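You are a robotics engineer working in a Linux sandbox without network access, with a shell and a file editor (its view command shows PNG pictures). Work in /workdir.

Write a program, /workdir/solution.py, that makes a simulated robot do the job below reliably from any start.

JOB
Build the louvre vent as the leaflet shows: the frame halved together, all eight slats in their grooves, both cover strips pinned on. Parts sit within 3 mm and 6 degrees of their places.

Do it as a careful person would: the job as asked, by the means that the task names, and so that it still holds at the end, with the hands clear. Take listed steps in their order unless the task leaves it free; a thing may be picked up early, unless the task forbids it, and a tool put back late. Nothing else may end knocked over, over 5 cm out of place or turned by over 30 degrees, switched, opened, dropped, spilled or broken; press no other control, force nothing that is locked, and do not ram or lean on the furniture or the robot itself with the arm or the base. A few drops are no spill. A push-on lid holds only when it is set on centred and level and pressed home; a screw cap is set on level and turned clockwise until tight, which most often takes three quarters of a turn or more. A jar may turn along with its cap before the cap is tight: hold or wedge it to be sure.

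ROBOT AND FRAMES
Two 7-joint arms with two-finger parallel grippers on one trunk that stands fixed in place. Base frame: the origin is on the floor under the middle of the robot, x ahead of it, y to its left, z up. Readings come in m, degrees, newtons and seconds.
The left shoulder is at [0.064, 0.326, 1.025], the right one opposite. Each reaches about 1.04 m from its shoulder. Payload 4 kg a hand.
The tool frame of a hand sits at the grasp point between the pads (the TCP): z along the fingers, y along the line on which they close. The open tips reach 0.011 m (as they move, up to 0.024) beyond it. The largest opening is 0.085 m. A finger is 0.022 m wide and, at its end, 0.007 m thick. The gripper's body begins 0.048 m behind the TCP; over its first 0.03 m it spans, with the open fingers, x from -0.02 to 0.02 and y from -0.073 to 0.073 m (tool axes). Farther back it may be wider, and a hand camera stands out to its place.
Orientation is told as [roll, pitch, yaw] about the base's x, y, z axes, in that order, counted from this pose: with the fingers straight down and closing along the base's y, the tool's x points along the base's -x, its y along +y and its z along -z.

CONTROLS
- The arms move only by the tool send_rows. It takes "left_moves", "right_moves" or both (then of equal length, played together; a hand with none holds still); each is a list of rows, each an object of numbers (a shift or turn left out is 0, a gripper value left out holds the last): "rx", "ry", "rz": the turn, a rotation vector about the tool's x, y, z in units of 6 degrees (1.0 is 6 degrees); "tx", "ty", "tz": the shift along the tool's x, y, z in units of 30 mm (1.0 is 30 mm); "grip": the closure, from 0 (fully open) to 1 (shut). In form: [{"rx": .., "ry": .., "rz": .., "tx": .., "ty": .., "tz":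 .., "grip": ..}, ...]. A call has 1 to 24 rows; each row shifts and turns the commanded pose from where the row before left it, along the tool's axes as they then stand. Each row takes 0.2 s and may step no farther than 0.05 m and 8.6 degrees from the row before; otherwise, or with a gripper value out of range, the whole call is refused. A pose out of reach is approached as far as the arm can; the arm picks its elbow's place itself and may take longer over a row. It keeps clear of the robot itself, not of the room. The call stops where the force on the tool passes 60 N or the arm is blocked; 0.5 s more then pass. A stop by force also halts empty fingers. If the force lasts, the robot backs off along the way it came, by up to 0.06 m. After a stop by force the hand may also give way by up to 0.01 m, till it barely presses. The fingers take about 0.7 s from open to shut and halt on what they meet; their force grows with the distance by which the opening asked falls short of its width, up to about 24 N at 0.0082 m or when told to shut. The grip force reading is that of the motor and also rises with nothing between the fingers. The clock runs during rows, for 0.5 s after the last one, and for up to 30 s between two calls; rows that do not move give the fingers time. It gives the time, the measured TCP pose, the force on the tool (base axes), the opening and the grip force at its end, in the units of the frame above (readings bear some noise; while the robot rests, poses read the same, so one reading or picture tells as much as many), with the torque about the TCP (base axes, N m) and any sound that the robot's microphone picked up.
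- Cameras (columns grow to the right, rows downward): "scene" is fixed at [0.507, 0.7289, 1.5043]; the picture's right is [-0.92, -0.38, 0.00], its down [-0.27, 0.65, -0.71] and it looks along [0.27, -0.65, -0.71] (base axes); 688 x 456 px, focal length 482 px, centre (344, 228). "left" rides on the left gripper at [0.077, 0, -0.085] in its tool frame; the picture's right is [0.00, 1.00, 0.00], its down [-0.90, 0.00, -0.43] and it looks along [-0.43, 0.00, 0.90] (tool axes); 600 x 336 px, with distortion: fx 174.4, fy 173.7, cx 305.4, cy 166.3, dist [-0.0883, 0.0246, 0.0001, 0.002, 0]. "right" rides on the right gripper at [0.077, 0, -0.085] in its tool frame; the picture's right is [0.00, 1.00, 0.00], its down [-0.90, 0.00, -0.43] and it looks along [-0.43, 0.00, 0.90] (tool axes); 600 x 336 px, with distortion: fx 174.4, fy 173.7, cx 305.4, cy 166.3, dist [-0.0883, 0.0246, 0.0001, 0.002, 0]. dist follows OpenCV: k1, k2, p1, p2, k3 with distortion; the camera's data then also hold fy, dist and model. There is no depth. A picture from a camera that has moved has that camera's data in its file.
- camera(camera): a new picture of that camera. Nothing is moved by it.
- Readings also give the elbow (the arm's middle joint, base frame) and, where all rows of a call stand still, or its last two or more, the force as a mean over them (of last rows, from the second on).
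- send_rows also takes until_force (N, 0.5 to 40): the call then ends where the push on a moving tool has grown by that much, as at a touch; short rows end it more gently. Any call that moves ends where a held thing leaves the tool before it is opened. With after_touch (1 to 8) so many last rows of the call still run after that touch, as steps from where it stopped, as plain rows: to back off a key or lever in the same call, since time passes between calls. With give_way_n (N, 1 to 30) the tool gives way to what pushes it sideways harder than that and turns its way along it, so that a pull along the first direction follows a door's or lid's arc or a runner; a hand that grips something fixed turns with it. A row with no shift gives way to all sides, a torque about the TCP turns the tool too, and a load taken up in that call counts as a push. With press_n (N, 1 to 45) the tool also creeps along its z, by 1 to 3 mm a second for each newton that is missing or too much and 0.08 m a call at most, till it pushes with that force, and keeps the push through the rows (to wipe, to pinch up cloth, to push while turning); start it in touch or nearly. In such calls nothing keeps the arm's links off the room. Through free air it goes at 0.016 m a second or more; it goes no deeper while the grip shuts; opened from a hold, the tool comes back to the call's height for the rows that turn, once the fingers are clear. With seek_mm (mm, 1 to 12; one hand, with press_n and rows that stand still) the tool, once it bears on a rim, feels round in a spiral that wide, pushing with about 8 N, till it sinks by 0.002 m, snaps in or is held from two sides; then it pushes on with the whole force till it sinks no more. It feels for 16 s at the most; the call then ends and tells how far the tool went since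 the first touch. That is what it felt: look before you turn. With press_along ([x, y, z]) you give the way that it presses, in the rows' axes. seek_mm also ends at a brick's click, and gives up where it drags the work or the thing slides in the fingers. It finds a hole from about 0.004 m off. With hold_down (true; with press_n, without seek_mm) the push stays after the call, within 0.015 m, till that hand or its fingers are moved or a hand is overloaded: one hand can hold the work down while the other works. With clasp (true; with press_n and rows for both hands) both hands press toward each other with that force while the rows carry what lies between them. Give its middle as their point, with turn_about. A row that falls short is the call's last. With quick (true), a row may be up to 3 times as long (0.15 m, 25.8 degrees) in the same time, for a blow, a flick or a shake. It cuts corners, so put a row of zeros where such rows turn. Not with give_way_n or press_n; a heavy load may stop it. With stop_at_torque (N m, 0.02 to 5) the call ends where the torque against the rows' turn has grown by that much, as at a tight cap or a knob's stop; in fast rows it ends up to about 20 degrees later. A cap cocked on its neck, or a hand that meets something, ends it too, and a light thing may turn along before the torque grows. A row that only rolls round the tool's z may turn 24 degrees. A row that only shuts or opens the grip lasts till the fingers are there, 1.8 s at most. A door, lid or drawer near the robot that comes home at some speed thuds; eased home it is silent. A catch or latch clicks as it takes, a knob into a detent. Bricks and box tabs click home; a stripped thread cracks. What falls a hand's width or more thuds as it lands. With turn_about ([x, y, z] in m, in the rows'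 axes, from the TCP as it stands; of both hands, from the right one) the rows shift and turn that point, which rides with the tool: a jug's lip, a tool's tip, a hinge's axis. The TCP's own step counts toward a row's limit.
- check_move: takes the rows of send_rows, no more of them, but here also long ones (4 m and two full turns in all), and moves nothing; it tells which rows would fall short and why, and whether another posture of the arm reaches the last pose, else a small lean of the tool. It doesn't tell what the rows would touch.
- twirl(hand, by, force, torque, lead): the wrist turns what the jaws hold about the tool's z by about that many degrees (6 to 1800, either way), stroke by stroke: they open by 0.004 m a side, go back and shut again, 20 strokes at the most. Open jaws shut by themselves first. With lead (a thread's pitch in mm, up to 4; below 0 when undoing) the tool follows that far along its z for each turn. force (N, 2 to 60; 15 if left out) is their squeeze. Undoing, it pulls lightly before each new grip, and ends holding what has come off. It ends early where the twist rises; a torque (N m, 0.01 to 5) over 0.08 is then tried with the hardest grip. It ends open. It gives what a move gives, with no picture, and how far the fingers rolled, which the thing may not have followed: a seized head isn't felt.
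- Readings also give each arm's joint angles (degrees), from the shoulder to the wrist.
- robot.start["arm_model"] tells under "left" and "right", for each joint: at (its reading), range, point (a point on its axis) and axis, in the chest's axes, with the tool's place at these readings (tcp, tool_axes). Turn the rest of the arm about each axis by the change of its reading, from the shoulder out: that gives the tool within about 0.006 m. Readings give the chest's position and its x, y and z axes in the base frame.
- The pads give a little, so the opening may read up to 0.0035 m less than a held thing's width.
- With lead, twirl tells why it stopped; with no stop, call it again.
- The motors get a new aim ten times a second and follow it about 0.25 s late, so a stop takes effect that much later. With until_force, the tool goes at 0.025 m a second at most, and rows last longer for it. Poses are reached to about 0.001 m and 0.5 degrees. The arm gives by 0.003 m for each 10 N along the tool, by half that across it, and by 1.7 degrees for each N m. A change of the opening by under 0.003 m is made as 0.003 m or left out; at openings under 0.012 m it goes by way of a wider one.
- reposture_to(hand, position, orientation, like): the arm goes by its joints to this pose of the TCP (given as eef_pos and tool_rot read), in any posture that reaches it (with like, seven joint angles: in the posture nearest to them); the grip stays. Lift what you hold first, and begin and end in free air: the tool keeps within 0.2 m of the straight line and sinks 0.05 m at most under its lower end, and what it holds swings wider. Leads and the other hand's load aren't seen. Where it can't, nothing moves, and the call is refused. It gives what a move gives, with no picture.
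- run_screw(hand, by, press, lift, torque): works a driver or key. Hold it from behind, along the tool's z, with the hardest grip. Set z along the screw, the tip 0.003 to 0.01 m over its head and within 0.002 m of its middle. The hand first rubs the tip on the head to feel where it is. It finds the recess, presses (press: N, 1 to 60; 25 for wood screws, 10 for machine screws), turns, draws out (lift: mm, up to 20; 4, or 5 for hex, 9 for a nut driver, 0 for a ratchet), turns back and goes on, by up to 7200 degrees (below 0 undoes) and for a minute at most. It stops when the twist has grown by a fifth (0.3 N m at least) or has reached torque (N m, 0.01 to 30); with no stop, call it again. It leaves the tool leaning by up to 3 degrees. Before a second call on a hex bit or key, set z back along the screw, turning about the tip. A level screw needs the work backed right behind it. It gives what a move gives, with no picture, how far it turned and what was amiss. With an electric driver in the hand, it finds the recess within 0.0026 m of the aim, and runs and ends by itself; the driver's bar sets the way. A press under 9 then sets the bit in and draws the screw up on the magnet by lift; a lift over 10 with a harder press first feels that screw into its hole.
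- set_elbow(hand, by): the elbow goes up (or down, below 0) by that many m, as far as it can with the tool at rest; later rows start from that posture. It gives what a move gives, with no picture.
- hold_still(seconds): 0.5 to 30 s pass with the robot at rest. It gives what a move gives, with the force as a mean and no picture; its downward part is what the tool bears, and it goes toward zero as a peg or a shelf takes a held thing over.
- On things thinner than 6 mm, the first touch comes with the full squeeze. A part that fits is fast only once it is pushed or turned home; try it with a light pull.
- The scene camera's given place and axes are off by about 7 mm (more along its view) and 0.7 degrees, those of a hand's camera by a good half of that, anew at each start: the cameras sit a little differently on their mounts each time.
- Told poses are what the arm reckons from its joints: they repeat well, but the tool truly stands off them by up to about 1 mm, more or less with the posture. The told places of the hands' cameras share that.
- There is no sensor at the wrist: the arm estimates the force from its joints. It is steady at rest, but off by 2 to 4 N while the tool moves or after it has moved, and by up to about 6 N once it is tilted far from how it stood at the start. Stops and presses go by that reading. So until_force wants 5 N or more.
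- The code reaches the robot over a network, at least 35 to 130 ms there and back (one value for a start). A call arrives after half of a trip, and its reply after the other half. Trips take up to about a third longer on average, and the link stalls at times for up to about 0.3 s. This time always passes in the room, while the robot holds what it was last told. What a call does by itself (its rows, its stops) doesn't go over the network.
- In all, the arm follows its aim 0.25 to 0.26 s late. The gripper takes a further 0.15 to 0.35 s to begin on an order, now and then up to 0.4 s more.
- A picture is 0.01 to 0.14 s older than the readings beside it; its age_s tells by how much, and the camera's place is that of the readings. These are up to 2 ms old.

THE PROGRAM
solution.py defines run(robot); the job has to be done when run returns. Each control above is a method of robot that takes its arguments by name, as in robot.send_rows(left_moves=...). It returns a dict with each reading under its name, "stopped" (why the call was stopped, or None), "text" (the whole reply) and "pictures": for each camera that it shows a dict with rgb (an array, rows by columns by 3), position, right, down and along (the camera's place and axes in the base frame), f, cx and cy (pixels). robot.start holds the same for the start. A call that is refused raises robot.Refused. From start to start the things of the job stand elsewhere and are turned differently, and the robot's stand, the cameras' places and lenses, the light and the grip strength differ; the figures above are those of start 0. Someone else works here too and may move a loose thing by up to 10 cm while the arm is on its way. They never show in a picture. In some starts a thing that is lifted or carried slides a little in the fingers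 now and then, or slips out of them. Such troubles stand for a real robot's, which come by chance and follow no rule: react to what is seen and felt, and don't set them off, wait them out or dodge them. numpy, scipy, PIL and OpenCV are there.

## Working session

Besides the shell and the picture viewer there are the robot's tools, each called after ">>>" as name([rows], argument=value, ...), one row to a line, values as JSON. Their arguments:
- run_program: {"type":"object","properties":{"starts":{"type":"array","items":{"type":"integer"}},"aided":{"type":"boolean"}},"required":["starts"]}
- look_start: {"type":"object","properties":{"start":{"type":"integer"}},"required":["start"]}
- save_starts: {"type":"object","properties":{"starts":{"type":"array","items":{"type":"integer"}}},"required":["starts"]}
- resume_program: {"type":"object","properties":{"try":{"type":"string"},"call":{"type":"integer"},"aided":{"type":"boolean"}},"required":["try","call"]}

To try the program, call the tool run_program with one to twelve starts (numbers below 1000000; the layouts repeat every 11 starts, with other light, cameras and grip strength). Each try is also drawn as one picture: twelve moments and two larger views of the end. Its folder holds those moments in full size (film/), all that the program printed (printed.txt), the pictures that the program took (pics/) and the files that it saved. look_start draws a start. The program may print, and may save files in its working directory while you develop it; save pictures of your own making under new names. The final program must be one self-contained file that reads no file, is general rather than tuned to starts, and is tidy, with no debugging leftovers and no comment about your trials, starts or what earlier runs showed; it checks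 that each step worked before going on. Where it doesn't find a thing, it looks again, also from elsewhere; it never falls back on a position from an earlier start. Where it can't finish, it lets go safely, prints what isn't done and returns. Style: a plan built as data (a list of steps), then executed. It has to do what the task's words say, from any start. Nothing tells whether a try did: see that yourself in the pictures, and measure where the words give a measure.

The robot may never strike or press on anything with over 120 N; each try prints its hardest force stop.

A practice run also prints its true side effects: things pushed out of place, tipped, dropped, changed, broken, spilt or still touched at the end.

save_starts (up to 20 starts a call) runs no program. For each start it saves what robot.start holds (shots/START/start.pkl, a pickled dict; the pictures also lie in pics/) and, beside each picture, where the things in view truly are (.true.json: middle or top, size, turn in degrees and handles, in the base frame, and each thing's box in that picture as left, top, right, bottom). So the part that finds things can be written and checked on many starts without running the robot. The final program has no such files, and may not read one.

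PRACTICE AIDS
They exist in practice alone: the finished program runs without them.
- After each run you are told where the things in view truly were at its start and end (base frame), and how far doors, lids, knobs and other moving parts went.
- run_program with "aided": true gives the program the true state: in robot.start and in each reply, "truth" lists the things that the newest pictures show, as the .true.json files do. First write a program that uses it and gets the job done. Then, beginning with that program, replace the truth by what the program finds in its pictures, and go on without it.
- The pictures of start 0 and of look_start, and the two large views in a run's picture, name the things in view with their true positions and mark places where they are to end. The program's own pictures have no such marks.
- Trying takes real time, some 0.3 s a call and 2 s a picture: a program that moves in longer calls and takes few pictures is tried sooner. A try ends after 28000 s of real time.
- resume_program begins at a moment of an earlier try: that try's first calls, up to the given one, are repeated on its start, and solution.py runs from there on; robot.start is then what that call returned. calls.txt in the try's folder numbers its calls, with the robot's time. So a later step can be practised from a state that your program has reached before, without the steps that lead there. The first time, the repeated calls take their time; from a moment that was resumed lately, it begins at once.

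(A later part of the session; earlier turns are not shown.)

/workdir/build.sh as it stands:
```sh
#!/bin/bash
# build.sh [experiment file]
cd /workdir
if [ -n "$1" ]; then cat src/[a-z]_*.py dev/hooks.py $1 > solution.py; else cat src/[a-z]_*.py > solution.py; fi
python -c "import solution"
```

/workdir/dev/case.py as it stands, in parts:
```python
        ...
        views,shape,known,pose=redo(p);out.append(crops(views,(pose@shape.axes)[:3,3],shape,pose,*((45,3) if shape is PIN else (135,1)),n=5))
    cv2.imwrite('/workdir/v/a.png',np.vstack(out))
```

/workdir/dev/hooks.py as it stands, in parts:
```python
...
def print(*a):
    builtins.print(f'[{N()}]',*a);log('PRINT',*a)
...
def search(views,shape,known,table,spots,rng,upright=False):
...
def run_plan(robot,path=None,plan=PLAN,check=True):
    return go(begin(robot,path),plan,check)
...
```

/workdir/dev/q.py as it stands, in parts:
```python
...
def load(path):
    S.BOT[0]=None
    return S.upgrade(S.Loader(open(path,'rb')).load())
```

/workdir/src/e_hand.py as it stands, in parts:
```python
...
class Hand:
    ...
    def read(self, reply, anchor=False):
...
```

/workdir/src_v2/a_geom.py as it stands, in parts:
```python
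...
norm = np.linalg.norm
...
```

```bash
cd /workdir; cat > dev/ends.py <<'E'
"""ends.py RUNPREFIX : first frame / last frame difference and last frame for each try -> v/a.png"""
import sys,glob,cv2,numpy as np
ims=[]
for d in sorted(sum((glob.glob(f'/workdir/runs/{p}_*') for p in sys.argv[1:]),[])):
    f=sorted(glob.glob(d+'/film/*.png'));a,b=cv2.imread(f[0]),cv2.imread(f[-1])
    g=lambda i:cv2.GaussianBlur(cv2.cvtColor(i,cv2.COLOR_BGR2GRAY),(0,0),1.2)
    diff=cv2.absdiff(g(a),g(b))>35
    o=(255*(b/255.)**.7).astype(np.uint8);c,_=cv2.findContours(diff.astype(np.uint8),cv2.RETR_EXTERNAL,cv2.CHAIN_APPROX_NONE)
    cv2.drawContours(o,[k for k in c if cv2.contourArea(k)>60],-1,(0,255,0),1)
    o=o[20:420,100:560];o=cv2.resize(o,None,fx=.9,fy=.9,interpolation=cv2.INTER_AREA)
    cv2.putText(o,d.split('/')[-1],(4,16),0,.55,(0,255,255),2);ims.append(o)
k=4 if len(ims)!=6 and len(ims)!=9 else 3
ims+=[ims[0]*0]*(-len(ims)%k)
cv2.imwrite('/workdir/v/a.png',np.vstack([np.hstack(ims[i:i+k]) for i in range(0,len(ims),k)]))
E
python dev/ends.py 032; ls runs/032_start22/pics | grep png | tr '\n' ' ' | head -c 2500; echo; grep -n camera runs/032_start22/calls.txt | awk '{print $1,$2}' | sed 's/.*://' | tr '\n' ';' | head -c 2000
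```

```text
000_left.png 000_right.png 000_scene.png 005_right.png 008_right.png 010_right.png 013_right.png 015_right.png 019_left.png 022_left.png 024_left.png 027_left.png 041_right.png 048_right.png 054_right.png 056_right.png 063_right.png 069_right.png 071_right.png 074_right.png 076_right.png 083_right.png 088_right.png 102_right.png 104_right.png 106_right.png 113_right.png 118_right.png 120_right.png 123_right.png 125_right.png 132_right.png 134_right.png 137_right.png 139_right.png 141_right.png 144_right.png 146_right.png 148_right.png 150_right.png 153_right.png 192_right.png 194_right.png 197_right.png 202_right.png 206_right.png 220_right.png 222_right.png 227_right.png 229_right.png 233_left.png 238_left.png 246_left.png 248_left.png 253_left.png 261_left.png 263_left.png 268_left.png 279_left.png 281_left.png 287_left.png 294_left.png 302_left.png 304_left.png 306_left.png 308_left.png 310_left.png 313_left.png 341_left.png 347_left.png 357_left.png 365_left.png 367_left.png 369_left.png 371_left.png 373_left.png 375_left.png 404_left.png 410_left.png 424_left.png 432_left.png 434_left.png 436_left.png 438_left.png 440_left.png 442_left.png 471_left.png 477_left.png 484_left.png 486_left.png 491_left.png 499_left.png 501_left.png 506_left.png 513_left.png 515_left.png 520_left.png 528_left.png 530_left.png 535_left.png 542_left.png 545_right.png 548_right.png 551_left.png 553_left.png 556_right.png 558_right.png 560_right.png 562_right.png 567_right.png 569_right.png 571_right.png 576_right.png 582_right.png 584_right.png 589_right.png 594_right.png 597_left.png 603_left.png 627_left.png 633_left.png 657_left.png 664_left.png 688_left.png 694_left.png 719_right.png 721_right.png 
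4 19.8;6 22.1;8 25.2;10 28.8;12 32.3;15 38.7;17 42.2;19 45.4;21 48.8;32 76.6;38 83.8;43 87.9;45 90.0;51 96.0;56 100.2;58 102.3;60 104.2;62 108.8;67 117.7;71 124.0;83 144.4;85 146.5;87 148.7;93 154.5;98 158.5;100 160.5;102 162.6;104 167.2;110 175.7;112 178.2;114 181.8;116 185.5;118 188.3;120 200.2;122 202.6;124 205.9;126 209.8;128 212.6;163 279.6;165 281.6;167 286.4;172 293.4;176 299.8;188 320.8;190 322.9;195 330.9;197 332.9;200 339.9;205 346.6;212 359.2;214 363.6;219 370.8;226 383.6;228 388.0;233 395.9;243 414.2;245 418.8;250 427.2;257 441.2;264 455.2;266 459.2;268 461.6;270 464.9;272 468.9;274 471.6;301 517.6;306 523.9;316 541.1;323 554.2;325 557.7;327 560.1;329 563.6;331 567.5;333 570.4;361 613.1;366 619.3;380 644.2;387 657.5;389 661.0;391 663.4;393 667.3;395 672.1;397 674.8;425 718.1;430 726.0;437 738.2;439 742.6;444 750.6;451 763.0;453 767.4;458 776.2;465 788.6;467 793.0;472 801.8;479 814.4;481 818.9;486 828.3;493 840.4;496 847.0;498 849.1;501 855.9;503 857.5;506 863.8;508 865.9;510 868.0;512 870.1;517 878.5;519 880.6;521 885.0;526 893.6;531 897.8;533 901.5;538 910.9;543 915.4;546 922.4;552 931.6;575 955.3;581 963.3;605 987.3;611 997.0;635 1021.5;641 1029.2;665 1055.1;667 1057.2;
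```

View /workdir/v/a.png

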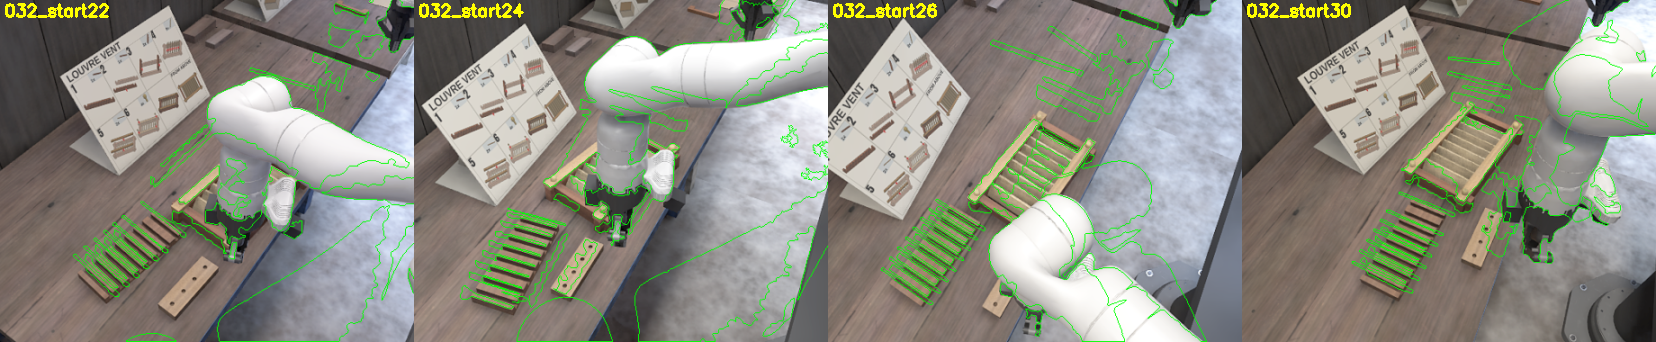

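```bash
cd /workdir; cat mont.py; P=runs/032_start22/pics; python mont.py v/a.png 2 1.3 $P/{287,294,302,304,310,357}_left.png
```

```text
import cv2,numpy as np,sys
def mont(files,out,cols=2,scale=1.0,flip=True):
    ims=[]
    for f in files:
        im=cv2.imread(f)
        if flip and 'scene' not in f: im=im[::-1,::-1].copy()
        im=cv2.resize(im,None,fx=scale,fy=scale,interpolation=cv2.INTER_CUBIC)
        cv2.putText(im,f.split('/')[-1],(5,15),0,0.5,(0,255,255),1)
        ims.append(im)
    h=max(i.shape[0] for i in ims); w=max(i.shape[1] for i in ims)
    ims=[cv2.copyMakeBorder(i,0,h-i.shape[0],0,w-i.shape[1],0) for i in ims]
    while len(ims)%cols: ims.append(ims[0]*0)
    cv2.imwrite(out,np.vstack([np.hstack(ims[i:i+cols]) for i in range(0,len(ims),cols)]))
if __name__=='__main__':
    mont(sys.argv[4:],sys.argv[1],int(sys.argv[2]),float(sys.argv[3]))
```

View /workdir/v/a.png

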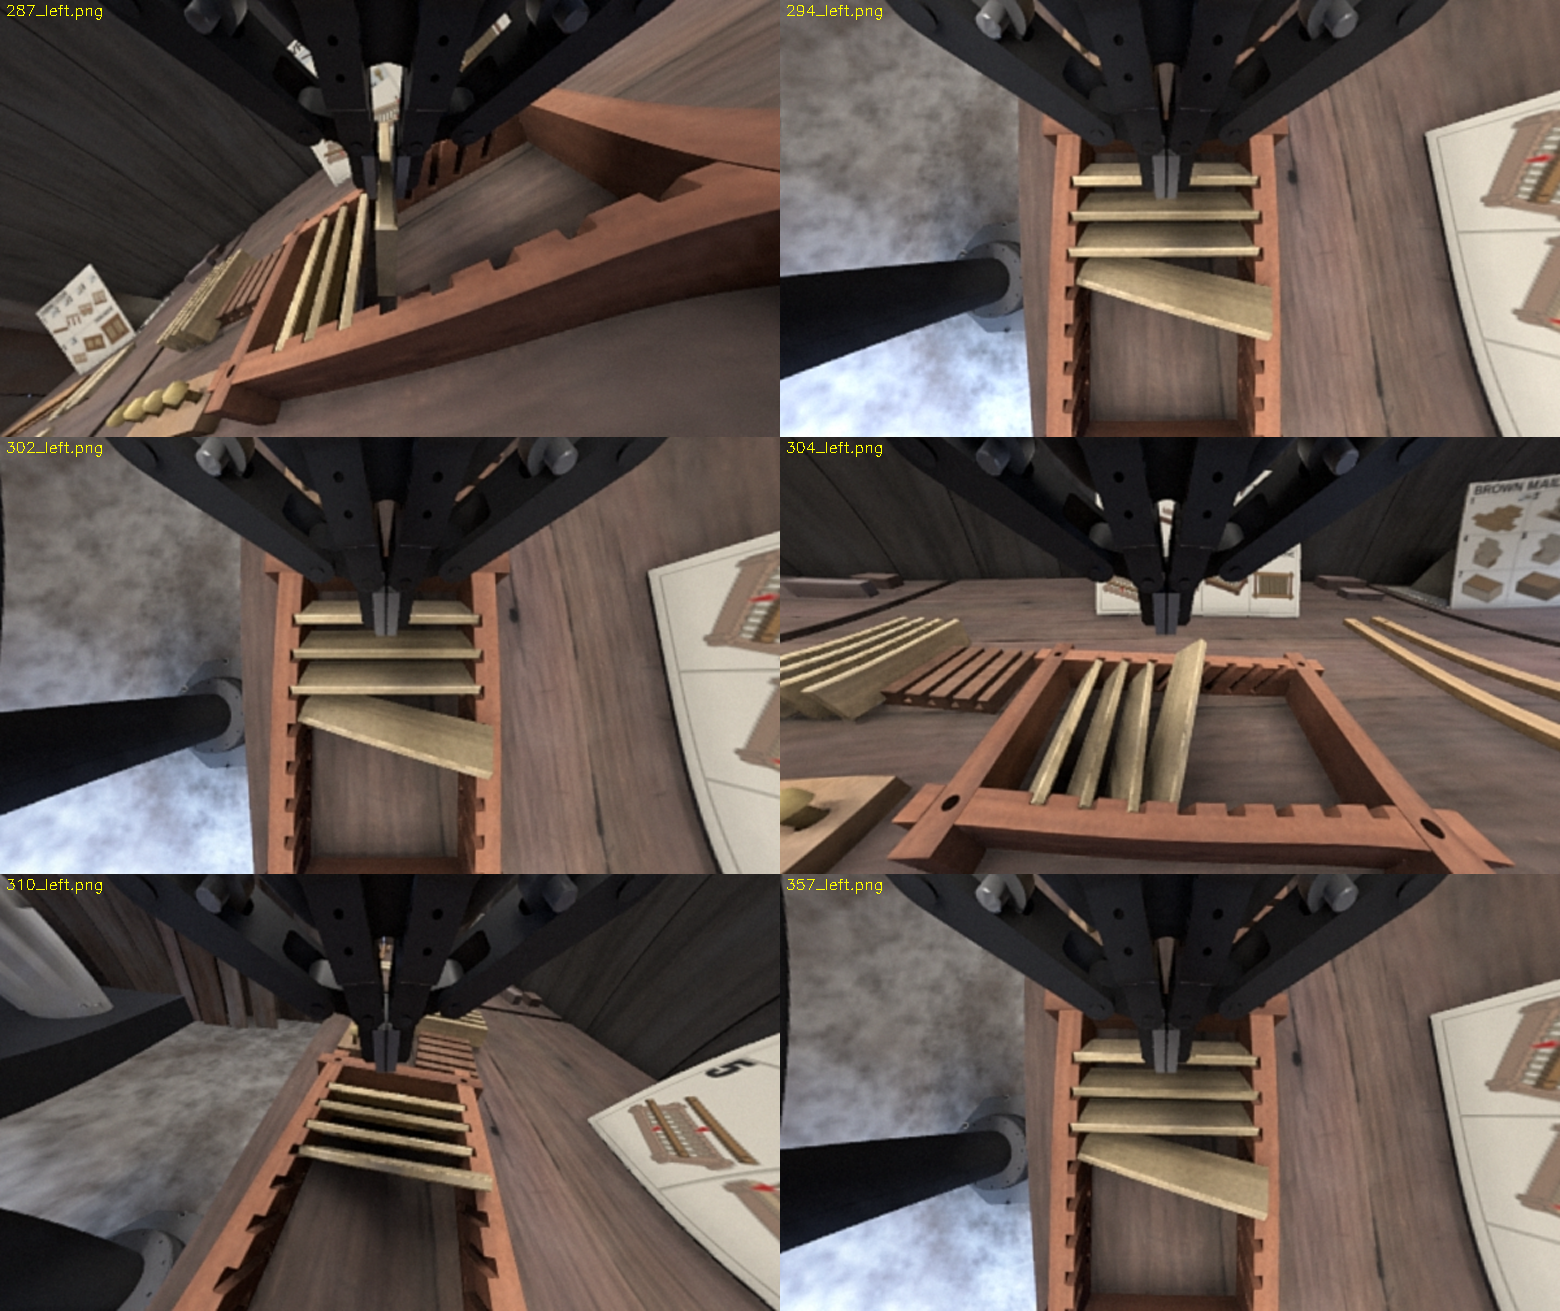

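```bash
cd /workdir; cp solution.py dev/fallback_032.py; cat > dev/full.py <<'E'
def run(robot):
    KEEP.append(1)
    run_plan(robot)
E
./build.sh dev/full.py
```

```text
(no output)
```

>>> run_program(starts=[22,26,28,31], aided=true)

```text
start 22: the program ran to its end; ended at 673 s after 437 calls; force stops 0; side effects: none; picture: runs/033_start22/film.png
truly, at the start (base frame, m): far vent side middle [0.849, -0.017, 0.762], turned -93.0 degrees; near vent side middle [0.565, 0.029, 0.762], turned -94.0 degrees; vent end middle [0.797, -0.232, 0.762], turned -95.0 degrees; cover strip middle [0.755, -0.345, 0.746], turned -2.0 degrees; vent end middle [0.721, -0.297, 0.762], turned -90.0 degrees; cover strip middle [0.768, -0.446, 0.746], turned 6.0 degrees; louvre slat middle [0.773, 0.446, 0.769], turned -98.0 degrees; louvre slat middle [0.769, 0.418, 0.769], turned -98.0 degrees; louvre slat middle [0.766, 0.389, 0.769], turned -98.0 degrees; louvre slat middle [0.762, 0.36, 0.769], turned -98.0 degrees; louvre slat middle [0.758, 0.331, 0.769], turned -98.0 degrees; louvre slat middle [0.754, 0.303, 0.769], turned -98.0 degrees; louvre slat middle [0.75, 0.274, 0.769], turned -98.0 degrees; louvre slat middle [0.746, 0.245, 0.769], turned -98.0 degrees; headed pin middle [0.606, 0.396, 0.769], turned -94.0 degrees; headed pin middle [0.603, 0.358, 0.769], turned -94.0 degrees
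truly, at the end (base frame, m): far vent side middle [0.732, 0.034, 0.762], turned -96.0 degrees; near vent side middle [0.573, 0.05, 0.762], turned -96.0 degrees; vent end middle [0.666, 0.181, 0.762], turned -96.0 degrees; cover strip middle [0.733, 0.034, 0.79], turned 84.0 degrees; vent end middle [0.639, -0.097, 0.762], turned -96.0 degrees; cover strip middle [0.573, 0.05, 0.79], turned 84.0 degrees; louvre slat middle [0.643, -0.059, 0.764], turned -96.0 degrees; louvre slat middle [0.644, -0.03, 0.764], turned -96.0 degrees; louvre slat middle [0.647, -0.001, 0.764], turned -96.0 degrees; louvre slat middle [0.65, 0.028, 0.764], turned -96.0 degrees; louvre slat middle [0.654, 0.056, 0.764], turned -96.0 degrees; louvre slat middle [0.657, 0.085, 0.764], turned -96.0 degrees; louvre slat middle [0.66, 0.114, 0.764], turned -96.0 degrees; louvre slat middle [0.663, 0.143, 0.764], turned -96.0 degrees; headed pin middle [0.587, 0.189, 0.789], turned -71.0 degrees; headed pin middle [0.559, -0.089, 0.789], turned -109.0 degrees
[85] end 2: the sides do not stand square to each other
[177] slat 4: the slat 4 has slid in the fingers
[284] cover strip 2: the cover strip 2 slipped out of the fingers
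[432] The louvre vent is built.
[437] VERDICT 1.7 1.3 1.2 1.8 1.6 1.5 1.3 1.1 1.9 1.8 1.8 1.9 1.3 2.2 0.8 1.9 ? ?

start 26: the program ran to its end; ended at 595 s after 416 calls; force stops 0; side effects: none; picture: runs/033_start26/film.png
truly, at the start (base frame, m): far vent side middle [0.788, -0.019, 0.762], turned -77.0 degrees; near vent side middle [0.695, 0.014, 0.762], turned -85.0 degrees; vent end middle [0.679, -0.232, 0.762], turned -93.0 degrees; cover strip middle [0.85, -0.345, 0.746], turned 3.0 degrees; vent end middle [0.681, -0.276, 0.762], turned -90.0 degrees; cover strip middle [0.719, -0.443, 0.746], turned -16.0 degrees; louvre slat middle [0.769, 0.437, 0.769], turned -93.0 degrees; louvre slat middle [0.767, 0.408, 0.769], turned -93.0 degrees; louvre slat middle [0.766, 0.379, 0.769], turned -93.0 degrees; louvre slat middle [0.764, 0.35, 0.769], turned -93.0 degrees; louvre slat middle [0.762, 0.321, 0.769], turned -93.0 degrees; louvre slat middle [0.761, 0.292, 0.769], turned -93.0 degrees; louvre slat middle [0.759, 0.263, 0.769], turned -93.0 degrees; louvre slat middle [0.757, 0.234, 0.769], turned -93.0 degrees; headed pin middle [0.575, 0.372, 0.769], turned -92.0 degrees; headed pin middle [0.574, 0.334, 0.769], turned -92.0 degrees
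truly, at the end (base frame, m): far vent side middle [0.733, 0.034, 0.762], turned -96.0 degrees; near vent side middle [0.574, 0.05, 0.762], turned -96.0 degrees; vent end middle [0.667, 0.181, 0.762], turned -95.0 degrees; cover strip middle [0.733, 0.035, 0.79], turned 84.0 degrees; vent end middle [0.64, -0.097, 0.762], turned -96.0 degrees; cover strip middle [0.574, 0.05, 0.79], turned 84.0 degrees; louvre slat middle [0.643, -0.059, 0.764], turned -96.0 degrees; louvre slat middle [0.646, -0.031, 0.764], turned -96.0 degrees; louvre slat middle [0.65, -0.002, 0.764], turned -96.0 degrees; louvre slat middle [0.651, 0.027, 0.764], turned -96.0 degrees; louvre slat middle [0.654, 0.056, 0.764], turned -96.0 degrees; louvre slat middle [0.658, 0.085, 0.764], turned -96.0 degrees; louvre slat middle [0.66, 0.114, 0.764], turned -96.0 degrees; louvre slat middle [0.663, 0.143, 0.764], turned -96.0 degrees; headed pin middle [0.587, 0.189, 0.789], turned -73.0 degrees; headed pin middle [0.56, -0.09, 0.789], turned -112.0 degrees
[98] end 2: the sides do not stand square to each other
[411] The louvre vent is built.
[416] VERDICT 0.6 1.0 1.2 0.5 0.5 0.4 1.3 0.6 0.4 0.8 0.4 0.5 1.0 1.5 0.5 0.5 ? ?

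start 28: the program ran to its end; ended at 699 s after 473 calls; force stops 0; side effects: none; picture: runs/033_start28/film.png
truly, at the start (base frame, m): far vent side middle [0.86, 0.005, 0.762], turned -93.0 degrees; near vent side middle [0.701, -0.022, 0.762], turned -97.0 degrees; vent end middle [0.657, -0.23, 0.762], turned -85.0 degrees; cover strip middle [0.742, -0.352, 0.746], turned -1.0 degrees; vent end middle [0.742, -0.279, 0.762], turned -88.0 degrees; cover strip middle [0.72, -0.427, 0.746], turned -7.0 degrees; louvre slat middle [0.788, 0.415, 0.769], turned -104.0 degrees; louvre slat middle [0.781, 0.387, 0.769], turned -104.0 degrees; louvre slat middle [0.774, 0.358, 0.769], turned -104.0 degrees; louvre slat middle [0.767, 0.33, 0.769], turned -104.0 degrees; louvre slat middle [0.76, 0.302, 0.769], turned -104.0 degrees; louvre slat middle [0.753, 0.274, 0.769], turned -104.0 degrees; louvre slat middle [0.746, 0.246, 0.769], turned -104.0 degrees; louvre slat middle [0.739, 0.218, 0.769], turned -104.0 degrees; headed pin middle [0.623, 0.38, 0.769], turned -90.0 degrees; headed pin middle [0.624, 0.342, 0.769], turned -90.0 degrees
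truly, at the end (base frame, m): far vent side middle [0.74, 0.006, 0.762], turned -100.0 degrees; near vent side middle [0.582, 0.033, 0.762], turned -100.0 degrees; vent end middle [0.686, 0.158, 0.762], turned -100.0 degrees; cover strip middle [0.741, 0.006, 0.79], turned 80.0 degrees; vent end middle [0.637, -0.118, 0.762], turned -100.0 degrees; cover strip middle [0.583, 0.034, 0.79], turned 80.0 degrees; louvre slat middle [0.644, -0.081, 0.764], turned 80.0 degrees; louvre slat middle [0.649, -0.052, 0.764], turned -100.0 degrees; louvre slat middle [0.654, -0.024, 0.764], turned -100.0 degrees; louvre slat middle [0.658, 0.005, 0.764], turned -100.0 degrees; louvre slat middle [0.663, 0.034, 0.764], turned -100.0 degrees; louvre slat middle [0.669, 0.062, 0.764], turned -100.0 degrees; louvre slat middle [0.674, 0.091, 0.764], turned -100.0 degrees; louvre slat middle [0.679, 0.119, 0.764], turned -100.0 degrees; headed pin middle [0.607, 0.171, 0.789], turned -75.0 degrees; headed pin middle [0.558, -0.105, 0.789], turned -114.0 degrees
[98] end 2: the sides do not stand square to each other
[260] slat 8: the slat 8 does not lie home in its grooves
[468] The louvre vent is built.
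[473] VERDICT 0.9 0.2 0.9 1.2 0.8 0.8 0.7 0.4 0.8 0.5 0.7 0.4 1.3 1.5 0.4 0.5 ? ?

start 31: the program ran to its end; ended at 897 s after 576 calls; force stops 0; side effects: none; picture: runs/033_start31/film.png
truly, at the start (base frame, m): far vent side middle [0.775, -0.027, 0.762], turned -97.0 degrees; near vent side middle [0.693, 0.014, 0.762], turned -91.0 degrees; vent end middle [0.757, -0.237, 0.762], turned -89.0 degrees; cover strip middle [0.778, -0.34, 0.746], turned -4.0 degrees; vent end middle [0.698, -0.281, 0.762], turned -90.0 degrees; cover strip middle [0.814, -0.418, 0.746], turned 1.0 degrees; louvre slat middle [0.782, 0.444, 0.769], turned -101.0 degrees; louvre slat middle [0.776, 0.416, 0.769], turned -101.0 degrees; louvre slat middle [0.771, 0.387, 0.769], turned -101.0 degrees; louvre slat middle [0.765, 0.359, 0.769], turned -101.0 degrees; louvre slat middle [0.76, 0.33, 0.769], turned -101.0 degrees; louvre slat middle [0.754, 0.302, 0.769], turned -101.0 degrees; louvre slat middle [0.749, 0.273, 0.769], turned -101.0 degrees; louvre slat middle [0.743, 0.245, 0.769], turned -101.0 degrees; headed pin middle [0.573, 0.252, 0.769], turned -88.0 degrees; headed pin middle [0.575, 0.214, 0.769], turned -88.0 degrees
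truly, at the end (base frame, m): far vent side middle [0.781, -0.016, 0.762], turned -107.0 degrees; near vent side middle [0.628, 0.03, 0.762], turned -107.0 degrees; vent end middle [0.745, 0.141, 0.762], turned -107.0 degrees; cover strip middle [0.781, -0.016, 0.79], turned 73.0 degrees; vent end middle [0.664, -0.127, 0.762], turned -107.0 degrees; cover strip middle [0.629, 0.03, 0.79], turned 73.0 degrees; louvre slat middle [0.675, -0.091, 0.764], turned -107.0 degrees; louvre slat middle [0.683, -0.063, 0.764], turned -107.0 degrees; louvre slat middle [0.692, -0.035, 0.764], turned -107.0 degrees; louvre slat middle [0.7, -0.007, 0.764], turned -107.0 degrees; louvre slat middle [0.709, 0.02, 0.764], turned -107.0 degrees; louvre slat middle [0.717, 0.048, 0.764], turned -107.0 degrees; louvre slat middle [0.726, 0.076, 0.764], turned -107.0 degrees; louvre slat middle [0.734, 0.104, 0.764], turned -107.0 degrees; headed pin middle [0.669, 0.164, 0.789], turned -78.0 degrees; headed pin middle [0.588, -0.104, 0.789], turned -115.0 degrees
[98] end 2: the sides do not stand square to each other
[162] slat 1: the slat 1 does not lie home in its grooves
[220] slat 1: the slat 1 does not lie home in its grooves
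[343] slat 6: the slat 6 slipped out of the fingers
[571] The louvre vent is built.
[576] VERDICT 0.5 0.8 0.6 0.7 1.2 0.8 0.9 0.5 1.4 1.0 1.3 0.9 1.7 0.5 1.2 1.3 ? ?
```

```bash
cd /workdir; W=200 ./lg 033_start31 143 163 all; echo; W=200 ./lg 033_start31 200 221 all | grep -v "  move"
```

```text
[143] fit left 1 warp [ 0.   -0.02  0.01  0.    0.   -0.  ] ((6, 4, 2.5, 2),)
[143]        slat 1  [-0.1   0.05 -0.   -0.   -0.    0.09] [[27, 28], [3, 3]]  TRUE [ 1.  -0.5  0.4]
[144]   move left [711.3 251.1 829.1] err [-0.15 -0.6   0.37] F [0.1 1.5 1. ] w 16.0 st 518 
[145]   move left [711.1 251.9 798.2] err [-0.35  0.2  -0.53] F [-0.9  0.8  0.3] w 16.0 st 514 
[147]   move left [684.5  50.7 835.4] err [-0.28  0.08  0.14] F [-0.2  0.4  1.1] w 8.0 st 592 
[148] fit left 1 warp [ 0.51  0.58 -0.42  0.09 -0.1  -0.03] ((6, 4, 2.5, 2),)
[148]        frame  [ 0.46  0.18  0.   -0.    0.   -0.06] [[0, 0], [0, 0]]  
[148]        far side  [ 0.46  0.09 -0.   -0.    0.   -0.06] [[0, 0], [7, 10]] missed TRUE [-0.6 -0.3 -0.1]
[148]        near side  [ 0.47  0.29  0.   -0.    0.   -0.05] [[86, 87], [40, 48]]  TRUE [-0.1 -0.7 -0.1]
[148]        end 1  [ 0.6   0.15 -0.   -0.    0.   -0.07] [[57, 68], [12, 12]]  TRUE [-0.6 -0.4 -0.1]
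[148]        end 2  [ 0.32  0.17  0.   -0.    0.   -0.06] [[4, 4], [0, 0]] missed TRUE [ 0.3 -0.1 -0.1]
[148]        slat 1 HELD [-0.    0.09 -0.15 -0.   -0.   -0.  ] [[0, 4], [3, 3]] missed TRUE [0.2 0.4 0.3]
[148] NOTE_GRIP 0.2
[149]   move left [686.1  54.6 832. ] err [0.09 1.16 0.18] F [-1.3  0.2  1.9] w 8.0 st 591 
[150]   move left [687.   57.5 821.7] err [-0.47 -1.3   1.85] F [-1.9 -1.   3.1] w 8.0 st 588 
[150] EASE True
[151]   move left [691.5  72.5 800.5] err [ 0.01 -1.05  1.69] F [-0.3 -0.9  4.7] w 8.0 st 581 
[151] EASE True
[153]   move left [686.9  55.  826. ] err [ 0.31 -0.57 -0.04] F [ 0.5 -0.4  0.4] w 12.8 st 591 
[154]   move left [726.2 161.7 855.3] err [-0.17  0.6  -0.22] F [-1.9  1.5  1.8] w 0.0 st 708 
[155] fit left 1 warp [-0.   -0.01  0.07 -0.01  0.02  0.  ] ((6, 4, 2.5, 2),)
[155]        frame  [ 0.15 -0.04 -0.   -0.    0.   -0.26] [[0, 0], [0, 0]]  
[155]        far side  [ 0.14  0.53 -0.    0.    0.   -0.26] [[63, 75], [31, 40]]  TRUE [ 1.2 -0.3 -0.1]
[155]        near side  [ 0.16  0.25  0.    0.    0.   -0.27] [[74, 75], [37, 39]]  TRUE [ 0.7 -0.7 -0.1]
[155]        end 1  [ 0.75  0.42 -0.   -0.    0.    0.16] [[69, 82], [22, 22]]  TRUE [ 0.6 -0.2 -0.1]
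[155]        end 2  [-0.48 -0.05 -0.   -0.    0.   -0.26] [[0, 0], [0, 0]] missed TRUE [ 0.8 -0.  -0.1]
[155]        slat 1  [ 0.66 -0.   -3.47 -0.07 -0.89 -0.23] [[4, 46], [0, 0]] missed TRUE [ 3.2  0.2 21.2] BIG at [0.729, 0.078, 0.779] yaw -104.0 tilt 43
[155] SEATED False
[156]   move left [715.3  45.2 827.6] err [-0.73 -1.14  0.07] F [ 2.1 -0.5 -0.8] w 0.0 st 620 
[157]   move left [715.4  46.  827.8] err [-0.63 -0.34  0.27] F [ 0.8 -0.8  1.4] w 0.0 st 619 
[159]   move left [718.7  53.7 817.8] err [ -2.31 -10.9   17.29] F [-1.1 -0.5  0.8] w 0.0 st 614 stopped in row 7 (left hand): the force on the tool changed by as much as was asked; the commanded pose
[160]   move left [715.4  46.2 827. ] err [-0.63 -0.14 -0.53] F [ 1.4 -0.4  0.7] w 0.0 st 619 
[160] PRESS 17.5
[161]   move left [726.4 161.5 854.7] err [-0.51  0.11 -0.31] F [-1.3  1.   0.7] w 0.0 st 710 
[162] fit left 1 warp [-0.02  0.01 -0.02 -0.02  0.05  0.  ] ((6, 4, 2.5, 2),)
[162]        frame  [ 0.85  0.58  0.    0.    0.   -0.22] [[0, 0], [0, 0]]  
[162]        far side  [ 0.85  0.7  -0.    0.    0.   -0.22] [[62, 75], [29, 39]]  TRUE [ 1.1  0.2 -0.1]
[162]        near side  [ 0.91  0.87  0.    0.    0.   -0.23] [[74, 75], [34, 39]]  TRUE [ 0.5 -0.3 -0.1]
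[162]        end 1  [ 1.03  0.57  0.    0.    0.   -0.08] [[72, 82], [22, 22]]  TRUE [ 0.3  0.4 -0.1]
[162]        end 2  [ 0.31  0.57 -0.    0.    0.   -0.22] [[0, 0], [0, 0]] missed TRUE [ 0.2  0.4 -0.1]
[162]        slat 1  [ 1.28  0.49 -2.4  -0.07  1.06 -0.16] [[3, 46], [0, 0]] missed TRUE [ 2.2  0.6 19.6] BIG at [0.731, 0.079, 0.779] yaw -103.0 tilt 43
[162] SEATED False
[162] PRINT slat 1: the slat 1 does not lie home in its grooves
[163]   move left [714.4  83.5 893.1] err [-0.57 -0.65  0.15] F [-0.7  1.4  1.5] w 0.0 st 587 

[201] fit left 1 warp [ 0.02 -0.02  0.03  0.    0.    0.  ] ((6, 4, 2.5, 2),)
[201]        slat 1  [ 0.92  0.93 -0.   -0.   -0.   -0.64] [[34, 34], [3, 3]]  TRUE [ 0.9 -0.2 -0.1]
[206] fit left 1 warp [ 0.57  0.45 -0.39  0.18 -0.23 -0.13] ((6, 4, 2.5, 2),)
[206]        frame  [-2.91  6.71  0.   -0.    0.    0.27] [[0, 0], [0, 0]]  
[206]        far side  [-2.87  7.09 -0.   -0.    0.    0.27] [[0, 0], [2, 12]] missed TRUE [-0.1 -4.9 -0.1] BIG at [0.779, -0.027, 0.762] yaw -105.0 tilt 0
[206]        near side  [-2.85  6.43  0.01 -0.    0.    0.28] [[88, 88], [37, 48]]  TRUE [ 0.2 -0.4 -0.1]
[206]        end 1  [-3.53  6.68 -0.01 -0.    0.    0.25] [[32, 73], [11, 13]] missed TRUE [-0.6 -2.5 -0. ] BIG at [0.738, 0.131, 0.762] yaw -107.0 tilt 0
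[206]        end 2  [-2.23  6.71  0.01 -0.    0.    0.26] [[0, 5], [0, 0]] missed TRUE [-0.2 -2.  -0.1]
[206]        slat 1 HELD [-0.    0.29 -0.36 -0.   -0.   -0.  ] [[0, 4], [3, 3]] missed TRUE [ 0.6  0.2 -0.6]
[206] NOTE_GRIP 0.5
[208] EASE True
[209] EASE True
[213] fit left 1 warp [ 0.02 -0.01  0.04  0.04 -0.09 -0.  ] ((6, 4, 2.5, 2),)
[213]        frame  [-0.86 -0.47 -0.   -0.   -0.   -0.19] [[0, 0], [0, 0]]  
[213]        far side  [-0.87 -3.5   0.   -0.   -0.   -0.17] [[59, 72], [29, 39]]  TRUE [ 1.8 -1.1 -0.1]
[213]        near side  [-0.87 -0.06 -0.   -0.   -0.   -0.17] [[74, 74], [34, 39]]  TRUE [ 1.1 -0.3 -0.1]
[213]        end 1  [-0.34 -1.44 -0.    0.   -0.   -1.3 ] [[69, 82], [22, 22]]  TRUE [ 0.8 -0.8 -0. ]
[213]        end 2  [-1.33 -0.47  0.   -0.   -0.   -0.19] [[0, 0], [0, 0]] missed TRUE [ 1.2 -1.5 -0.1]
[213]        slat 1  [-0.48 -0.37 -0.87 -0.04 -1.1  -0.18] [[3, 47], [0, 0]] missed TRUE [ 3.8 -0.4 19.4] BIG at [0.729, 0.085, 0.779] yaw 75.0 tilt 44
[213] SEATED False
[218] PRESS 17.1
[220] fit left 1 warp [-0.02  0.03 -0.22  0.03  0.   -0.  ] ((6, 4, 2.5, 2),)
[220]        frame  [ 0.87  0.74  0.    0.    0.   -0.07] [[0, 0], [0, 0]]  
[220]        far side  [ 0.89  0.85  0.   -0.    0.   -0.07] [[62, 75], [30, 39]]  TRUE [ 1.6 -0.7 -0.1]
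[220]        near side  [ 0.84  0.82  0.    0.   -0.   -0.06] [[74, 74], [29, 39]]  TRUE [ 1.2 -0.9 -0.1]
[220]        end 1  [1.17 0.77 0.   0.   0.   0.06] [[69, 82], [22, 22]]  TRUE [ 1.2 -0.  -0. ]
[220]        end 2  [ 0.7   0.73  0.    0.    0.   -0.07] [[0, 0], [0, 0]] missed TRUE [ 1.2 -1.  -0.1]
[220]        slat 1  [ 0.97  0.64 -2.53 -0.05  0.79 -0.04] [[4, 46], [0, 0]] missed TRUE [ 2.7  0.3 19.9] BIG at [0.73, 0.085, 0.779] yaw 76.0 tilt 44
[220] SEATED False
[220] PRINT slat 1: the slat 1 does not lie home in its grooves
```

```bash
cd /workdir; cat > dev/eases.py <<'E'
import sys,re,glob,numpy as np
num=lambda s:np.array([float(x) for x in s.split()])
for d in sorted(sum((glob.glob(f'/workdir/runs/{p}*') for p in sys.argv[1:]),[])):
    try:L=open(d+'/dev.txt').read().split('\n')
    except:continue
    print(d[14:]);cur=None;row=[]
    for i,l in enumerate(L):
        m=re.search(r'---- begin (.*)',l)
        if m:cur=m[1];row=[]
        if not cur or not cur.startswith('slat'):continue
        if 'HELD' in l:
            t=re.search(r'TRUE \[(.*?)\]',l);h=num(t[1]) if t else np.zeros(3)
            F=[re.search(r'TRUE \[(.*?)\]',x) for x in L[i-5:i] if 'far side' in x or 'near side' in x]
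            if all(F) and len(F)==2:
                f,n=(num(x[1]) for x in F);row.append('dx %4.1f dyfar %4.1f dynear %4.1f hy %4.1f'%(h[0]-(f[0]+n[0])/2,f[1],n[1],h[1]))
        if 'EASE' in l:
            m=re.search(r'err \[(.*?)\] F \[(.*?)\]',L[i-1]);e,F=num(m[1]),num(m[2])
            row.append('lag %4.1f F %4.1f'%(-.574*e[1]+.819*e[2],-.574*F[1]+.819*F[2])+('' if 'True' in l else ' X'))
        if 'SEATED' in l and row:print('  ',cur,' | '.join(row),'' if 'True' in l else 'FAILED');row=[]
E
python dev/eases.py 033 029_start10 029_start8; P=runs/033_start; python mont.py v/a.png 3 0.8 ${P}31/fit0155.jpg ${P}31/fit0213.jpg $(ls ${P}28/fit025[0-9].jpg | tail -1)
```

```text
029_start10
   slat 1 dx  1.4 dyfar  0.1 dynear  0.3 hy -0.6 | lag -1.1 F -0.2 | lag  0.2 F -0.3 
   slat 2 dx -0.4 dyfar  0.4 dynear  0.3 hy -0.1 | lag -0.6 F  0.4 | lag -0.2 F  0.1 
   slat 3 dx  0.3 dyfar  0.2 dynear  0.4 hy  0.4 | lag -0.4 F -1.1 | lag -0.1 F  1.5 
   slat 4 dx  0.4 dyfar  0.7 dynear  0.7 hy  0.4 | lag -0.4 F -0.6 | lag -0.6 F  0.1 
   slat 5 dx -0.1 dyfar -0.1 dynear  0.5 hy  0.4 | lag -0.7 F -0.3 | lag -0.5 F -0.9 
   slat 6 dx  0.3 dyfar -0.6 dynear  0.1 hy -0.3 | lag -0.1 F  0.4 | lag -0.2 F  0.2 
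   slat 7 dx  0.2 dyfar -0.2 dynear  0.3 hy  0.6 | lag  0.3 F -0.3 | lag -0.5 F  0.9 
   slat 8 dx -0.2 dyfar  0.1 dynear  0.8 hy  0.6 | lag -0.5 F -0.1 | lag -0.3 F  1.0 
029_start8
   slat 1 dx -0.2 dyfar -0.1 dynear -0.8 hy -0.4 | lag -0.5 F -1.5 | lag -1.0 F -0.2 
   slat 2 dx  0.3 dyfar  0.2 dynear -0.9 hy  0.3 | lag  2.9 F  2.2 X | lag -0.3 F -0.4 | lag -0.5 F -0.1 
   slat 3 dx  0.8 dyfar -0.2 dynear -1.2 hy  0.2 | lag -1.0 F -0.5 | lag -1.3 F -0.6 
   slat 4 dx -0.2 dyfar -0.2 dynear -0.3 hy  0.6 | lag -0.2 F -1.1 | lag -0.8 F -0.6 
   slat 5 dx -0.3 dyfar -0.3 dynear -0.5 hy  0.6 | lag -0.5 F -1.0 | lag -0.6 F -1.5 
   slat 6 dx -0.0 dyfar  0.2 dynear -0.4 hy  0.5 | lag -0.9 F -0.7 | lag -1.4 F -1.0 
   slat 7 dx  0.3 dyfar -0.1 dynear -0.3 hy  0.5 | lag -1.2 F -0.6 | lag  0.8 F -1.6 
   slat 8 dx  0.1 dyfar -0.1 dynear -0.4 hy -0.1 | lag -0.1 F -0.6 | lag -0.1 F  0.8 
033_start22
   slat 1 dx  1.8 dyfar -0.8 dynear -0.1 hy  0.4 | lag -0.2 F  0.9 | lag -1.3 F  0.8 
   slat 2 dx  0.4 dyfar -1.1 dynear -0.4 hy  0.7 | lag -0.1 F  0.2 | lag -0.4 F  1.1 
   slat 3 dx  0.0 dyfar -0.8 dynear -0.1 hy  1.3 | lag  0.1 F  2.2 | lag -0.5 F  1.5 
   slat 4 dx  0.6 dyfar -0.9 dynear -0.2 hy  0.1 | lag -0.6 F  1.0 | lag -0.4 F  1.5 
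   slat 5 dx  0.5 dyfar -0.7 dynear -0.7 hy  0.0 | lag -0.1 F  1.0 | lag -0.3 F  1.1 
   slat 6 dx  0.5 dyfar -0.3 dynear -0.3 hy  1.4 | lag  0.3 F  1.1 | lag -0.4 F  1.2 
   slat 7 dx  0.3 dyfar -0.6 dynear -0.5 hy  0.9 | lag -0.5 F  1.6 | lag -0.6 F  0.0 
   slat 8 dx  0.3 dyfar -1.0 dynear -0.6 hy  0.8 | lag -0.5 F  0.3 | lag -0.3 F  0.5 
033_start26
   slat 1 dx  0.1 dyfar -0.0 dynear  0.6 hy  0.4 | lag -0.6 F  1.0 | lag -0.6 F  1.0 
   slat 2 dx  0.1 dyfar -0.4 dynear  0.2 hy  0.4 | lag -0.9 F  0.0 | lag -0.1 F  1.4 
   slat 3 dx  1.1 dyfar -0.5 dynear  0.2 hy  0.8 | lag -0.4 F  1.5 | lag -0.3 F  1.6 
   slat 4 dx -0.3 dyfar  0.7 dynear  0.4 hy  0.6 | lag -0.2 F  1.6 | lag -0.9 F  1.3 
   slat 5 dx -0.4 dyfar  0.5 dynear  0.3 hy  0.9 | lag -0.2 F  0.8 | lag  0.2 F  1.3 
   slat 6 dx  0.4 dyfar  0.3 dynear  0.6 hy  1.0 | lag -0.7 F  1.9 | lag -0.4 F  0.9 
   slat 7 dx  0.2 dyfar  0.2 dynear  0.4 hy  1.0 | lag  0.4 F  1.3 | lag -0.5 F  0.9 
   slat 8 dx  0.2 dyfar -0.2 dynear  0.2 hy  0.2 | lag -0.2 F  1.4 | lag -0.0 F  2.0 
033_start28
   slat 1 dx  0.2 dyfar -0.4 dynear -0.2 hy  0.7 | lag -1.2 F -1.8 | lag -0.8 F -2.4 
   slat 2 dx  0.3 dyfar -0.3 dynear -0.2 hy  0.0 | lag -0.5 F -1.5 | lag -0.1 F -2.6 
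   slat 3 dx  0.8 dyfar -0.4 dynear -0.1 hy  0.0 | lag -0.3 F -2.6 | lag -0.6 F -2.8 
   slat 4 dx  0.7 dyfar -0.8 dynear -0.4 hy  0.2 | lag -1.2 F -1.4 | lag -1.4 F -1.9 
   slat 5 dx  0.1 dyfar -0.7 dynear -0.1 hy  0.4 | lag -0.7 F -1.3 | lag -0.2 F -2.1 
   slat 6 dx  0.4 dyfar -0.3 dynear  0.2 hy  0.5 | lag -0.2 F -2.5 | lag  0.2 F -1.9 
   slat 7 dx  0.4 dyfar -0.5 dynear  0.0 hy  0.3 | lag -0.5 F -1.7 | lag -0.2 F -1.7 
   slat 8 dx  0.2 dyfar -0.7 dynear  0.3 hy  0.7 | lag  1.7 F  0.9 | lag  1.9 F  1.3 FAILED
   slat 8 dx -1.0 dyfar  1.7 dynear  0.1 hy  0.1 | lag -0.2 F -2.0 | lag -0.3 F -1.5 
033_start31
   slat 1 dx  0.6 dyfar -0.3 dynear -0.7 hy  0.4 | lag  2.3 F  3.1 | lag  2.0 F  4.4 FAILED
   slat 1 dx  0.5 dyfar -4.9 dynear -0.4 hy  0.2 | lag  2.2 F  5.2 | lag  2.0 F  3.7 FAILED
   slat 1 dx  1.4 dyfar -3.1 dynear -1.6 hy -0.5 | lag  3.0 F  4.4 X | lag  1.4 F  2.1 | lag  1.4 F  4.9 FAILED
   slat 2 dx  0.3 dyfar  0.1 dynear -0.4 hy  0.2 | lag  0.3 F  0.4 | lag -0.4 F -0.6 
   slat 3 dx  0.1 dyfar  0.0 dynear -0.4 hy  0.1 | lag  0.1 F  1.0 | lag -0.3 F  0.4 
   slat 4 dx  1.0 dyfar  0.2 dynear  0.2 hy  0.6 | lag -0.5 F  0.3 | lag -0.3 F -1.3 
   slat 5 dx  0.5 dyfar -0.3 dynear -0.3 hy  0.4 | lag  0.4 F  0.8 | lag -0.2 F  0.8 
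   slat 6 dx  0.6 dyfar  0.1 dynear  0.1 hy  0.2 | lag -0.1 F  1.9 | lag  0.1 F  1.5 
   slat 7 dx  0.3 dyfar -0.2 dynear -0.1 hy  0.2 | lag -0.3 F  0.3 | lag -0.2 F  2.5 
   slat 8 dx  0.8 dyfar -0.6 dynear -0.0 hy  0.4 | lag  0.2 F  1.2 | lag -0.2 F  1.2 
```

View /workdir/v/a.png

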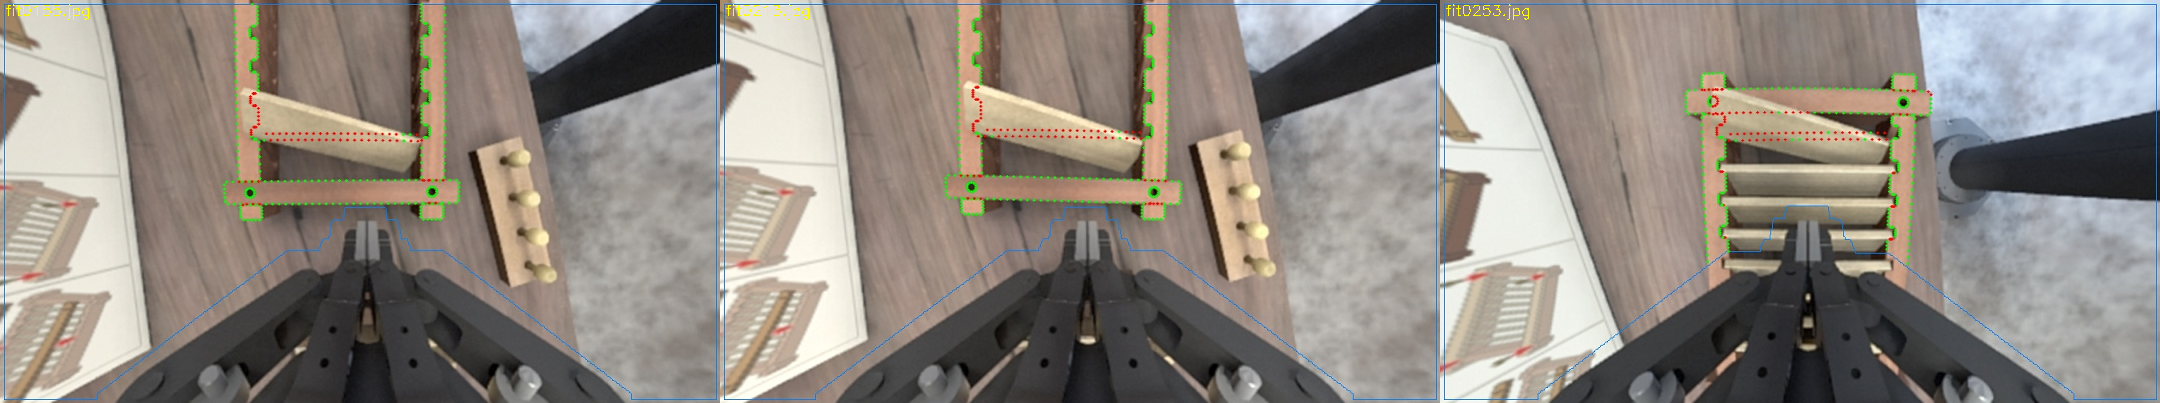

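```bash
cd /workdir; cat dev/logbot.py dev/sub.py dev/q.py; ls runs/033_start31 | grep -v "^fit\|^state" | head -30; W=220 ./lg 031_start5 283 307 fits | tail -20
```

```text
"""Development wrapper: records every call and reply."""
import pickle, time
class LogBot:
    def __init__(self, robot):
        self._r = robot; self.start = robot.start; self.Refused = robot.Refused
        self.f = open('log.pkl', 'wb'); pickle.dump(('start', {}, dict(robot.start)), self.f); self.n = 0
    def note(self, tag, data):
        pickle.dump(('note', tag, data), self.f); self.f.flush()
    def __getattr__(self, name):
        fn = getattr(self._r, name)
        def call(**kw):
            r = fn(**kw); self.n += 1; self.last = r; self.r_time = r.get("time_s", self.__dict__.get("r_time"))
            pickle.dump((name, kw, dict(r)), self.f); self.f.flush()
            return r
        return call
def load(path):
    out = []
    with open(path, 'rb') as f:
        while True:
            try: out.append(pickle.load(f))
            except EOFError: return out
def sub(f,a,b):
    f='/workdir/'+(f if '/' in f else __import__('glob').glob('/workdir/src/'+f+'*')[0][9:])
    s=open(f).read();assert s.count(a)==1,(f,s.count(a),a);open(f,'w').write(s.replace(a,b))
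import sys;sys.path.insert(0,'/workdir')
import solution as S, numpy as np, pickle
from solution import *
def load(path):
    S.BOT[0]=None
    return S.upgrade(S.Loader(open(path,'rb')).load())
calls.txt
case0172_80000.pkl
case0230_80000.pkl
case0353_80000.pkl
case0363_30000.pkl
dev.txt
film
film.png
log.pkl
pics
printed.txt
search0172_468.jpg
search0230_562.jpg
search0353_768.jpg
search0363_792.jpg
solution.py
[294] fit right 5 warp [-0.1   0.31 -0.1   0.01  0.01 -0.08] ()
[294] SEARCH 5 80000 share 0.55 [685.58  60.59 775.6 ] tilt 86 6s TRUE [ 164.6  -57.9 -157.6] BIG at [0.575, 0.268, 0.769] yaw -82.0 tilt 0
[305] fit left 5 warp [ 0.17  0.05 -0.06  0.   -0.03  0.  ] ()
[305] SEARCH 5 30000 share 0.53 [686.05  60.21 774.76] tilt 90 6s TRUE [ -45.  -172.8 -153.8] BIG at [0.575, 0.268, 0.769] yaw -82.0 tilt 0
[305] STANDS_READY False
[305] ---- begin pin 1
[305] PRINT pin 1: the pin 1 lies where the fingers cannot take it
[305] ---- begin pin 1
[305] PRINT pin 1: the pin 1 lies where the fingers cannot take it
[305] ---- begin pin 1
[305] PRINT pin 1: the pin 1 lies where the fingers cannot take it
[305] ---- begin pin 1
[305] PRINT pin 1: the pin 1 lies where the fingers cannot take it
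[305] ---- begin pin 1
[305] PRINT pin 1: the pin 1 lies where the fingers cannot take it
[305] ---- begin pin 1
[305] PRINT pin 1: the pin 1 lies where the fingers cannot take it
[305] ---- begin pin 1
[305] PRINT pin 1: the pin 1 lies where the fingers cannot take it
[307] PRINT Not done: pin 1, pin 2, pin 3, pin 4, last check, withdrawing
```

```bash
cd /workdir; cat > dev/moved.py <<'E'
import sys,glob,numpy as np
sys.path.insert(0,'/workdir/dev');from logbot import load
for d in sorted(sum((glob.glob(f'/workdir/runs/{p}*') for p in sys.argv[1:]),[])):
    try:L=[x for x in load(d+'/log.pkl') if x[0]!='note']
    except Exception as e:print(d,e);continue
    T0=L[0][2].get('truth')
    if not T0:continue
    seen=set();out=[]
    for n,(name,kw,r) in enumerate(L):
        if name!='camera':continue
        held=min(r['left_width'],r['right_width'])
        for t in r.get('truth') or []:
            c=np.array(t['centre'])*1000
            dist=min(np.linalg.norm(np.array(u['centre'])*1000-c) for u in T0 if u['name']==t['name']) if any(u['name']==t['name'] for u in T0) else -1
            key=(t['name'],tuple((c/8).round()))
            onsite=abs(c[1]-20)<190 and n>45
            if (dist>3 or dist<0) and key not in seen and not onsite and n<1000:
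                seen.add(key);out.append((n,t['name'],c.round().tolist(),round(dist)))
    print(d[14:],out[:8])
E
python dev/moved.py 033 029 027 | cut -c1-600
```

```text
Traceback (most recent call last):
  File "/workdir/dev/moved.py", line 11, in <module>
    held=min(r['left_width'],r['right_width'])
             ~^^^^^^^^^^^^^^
KeyError: 'left_width'
```

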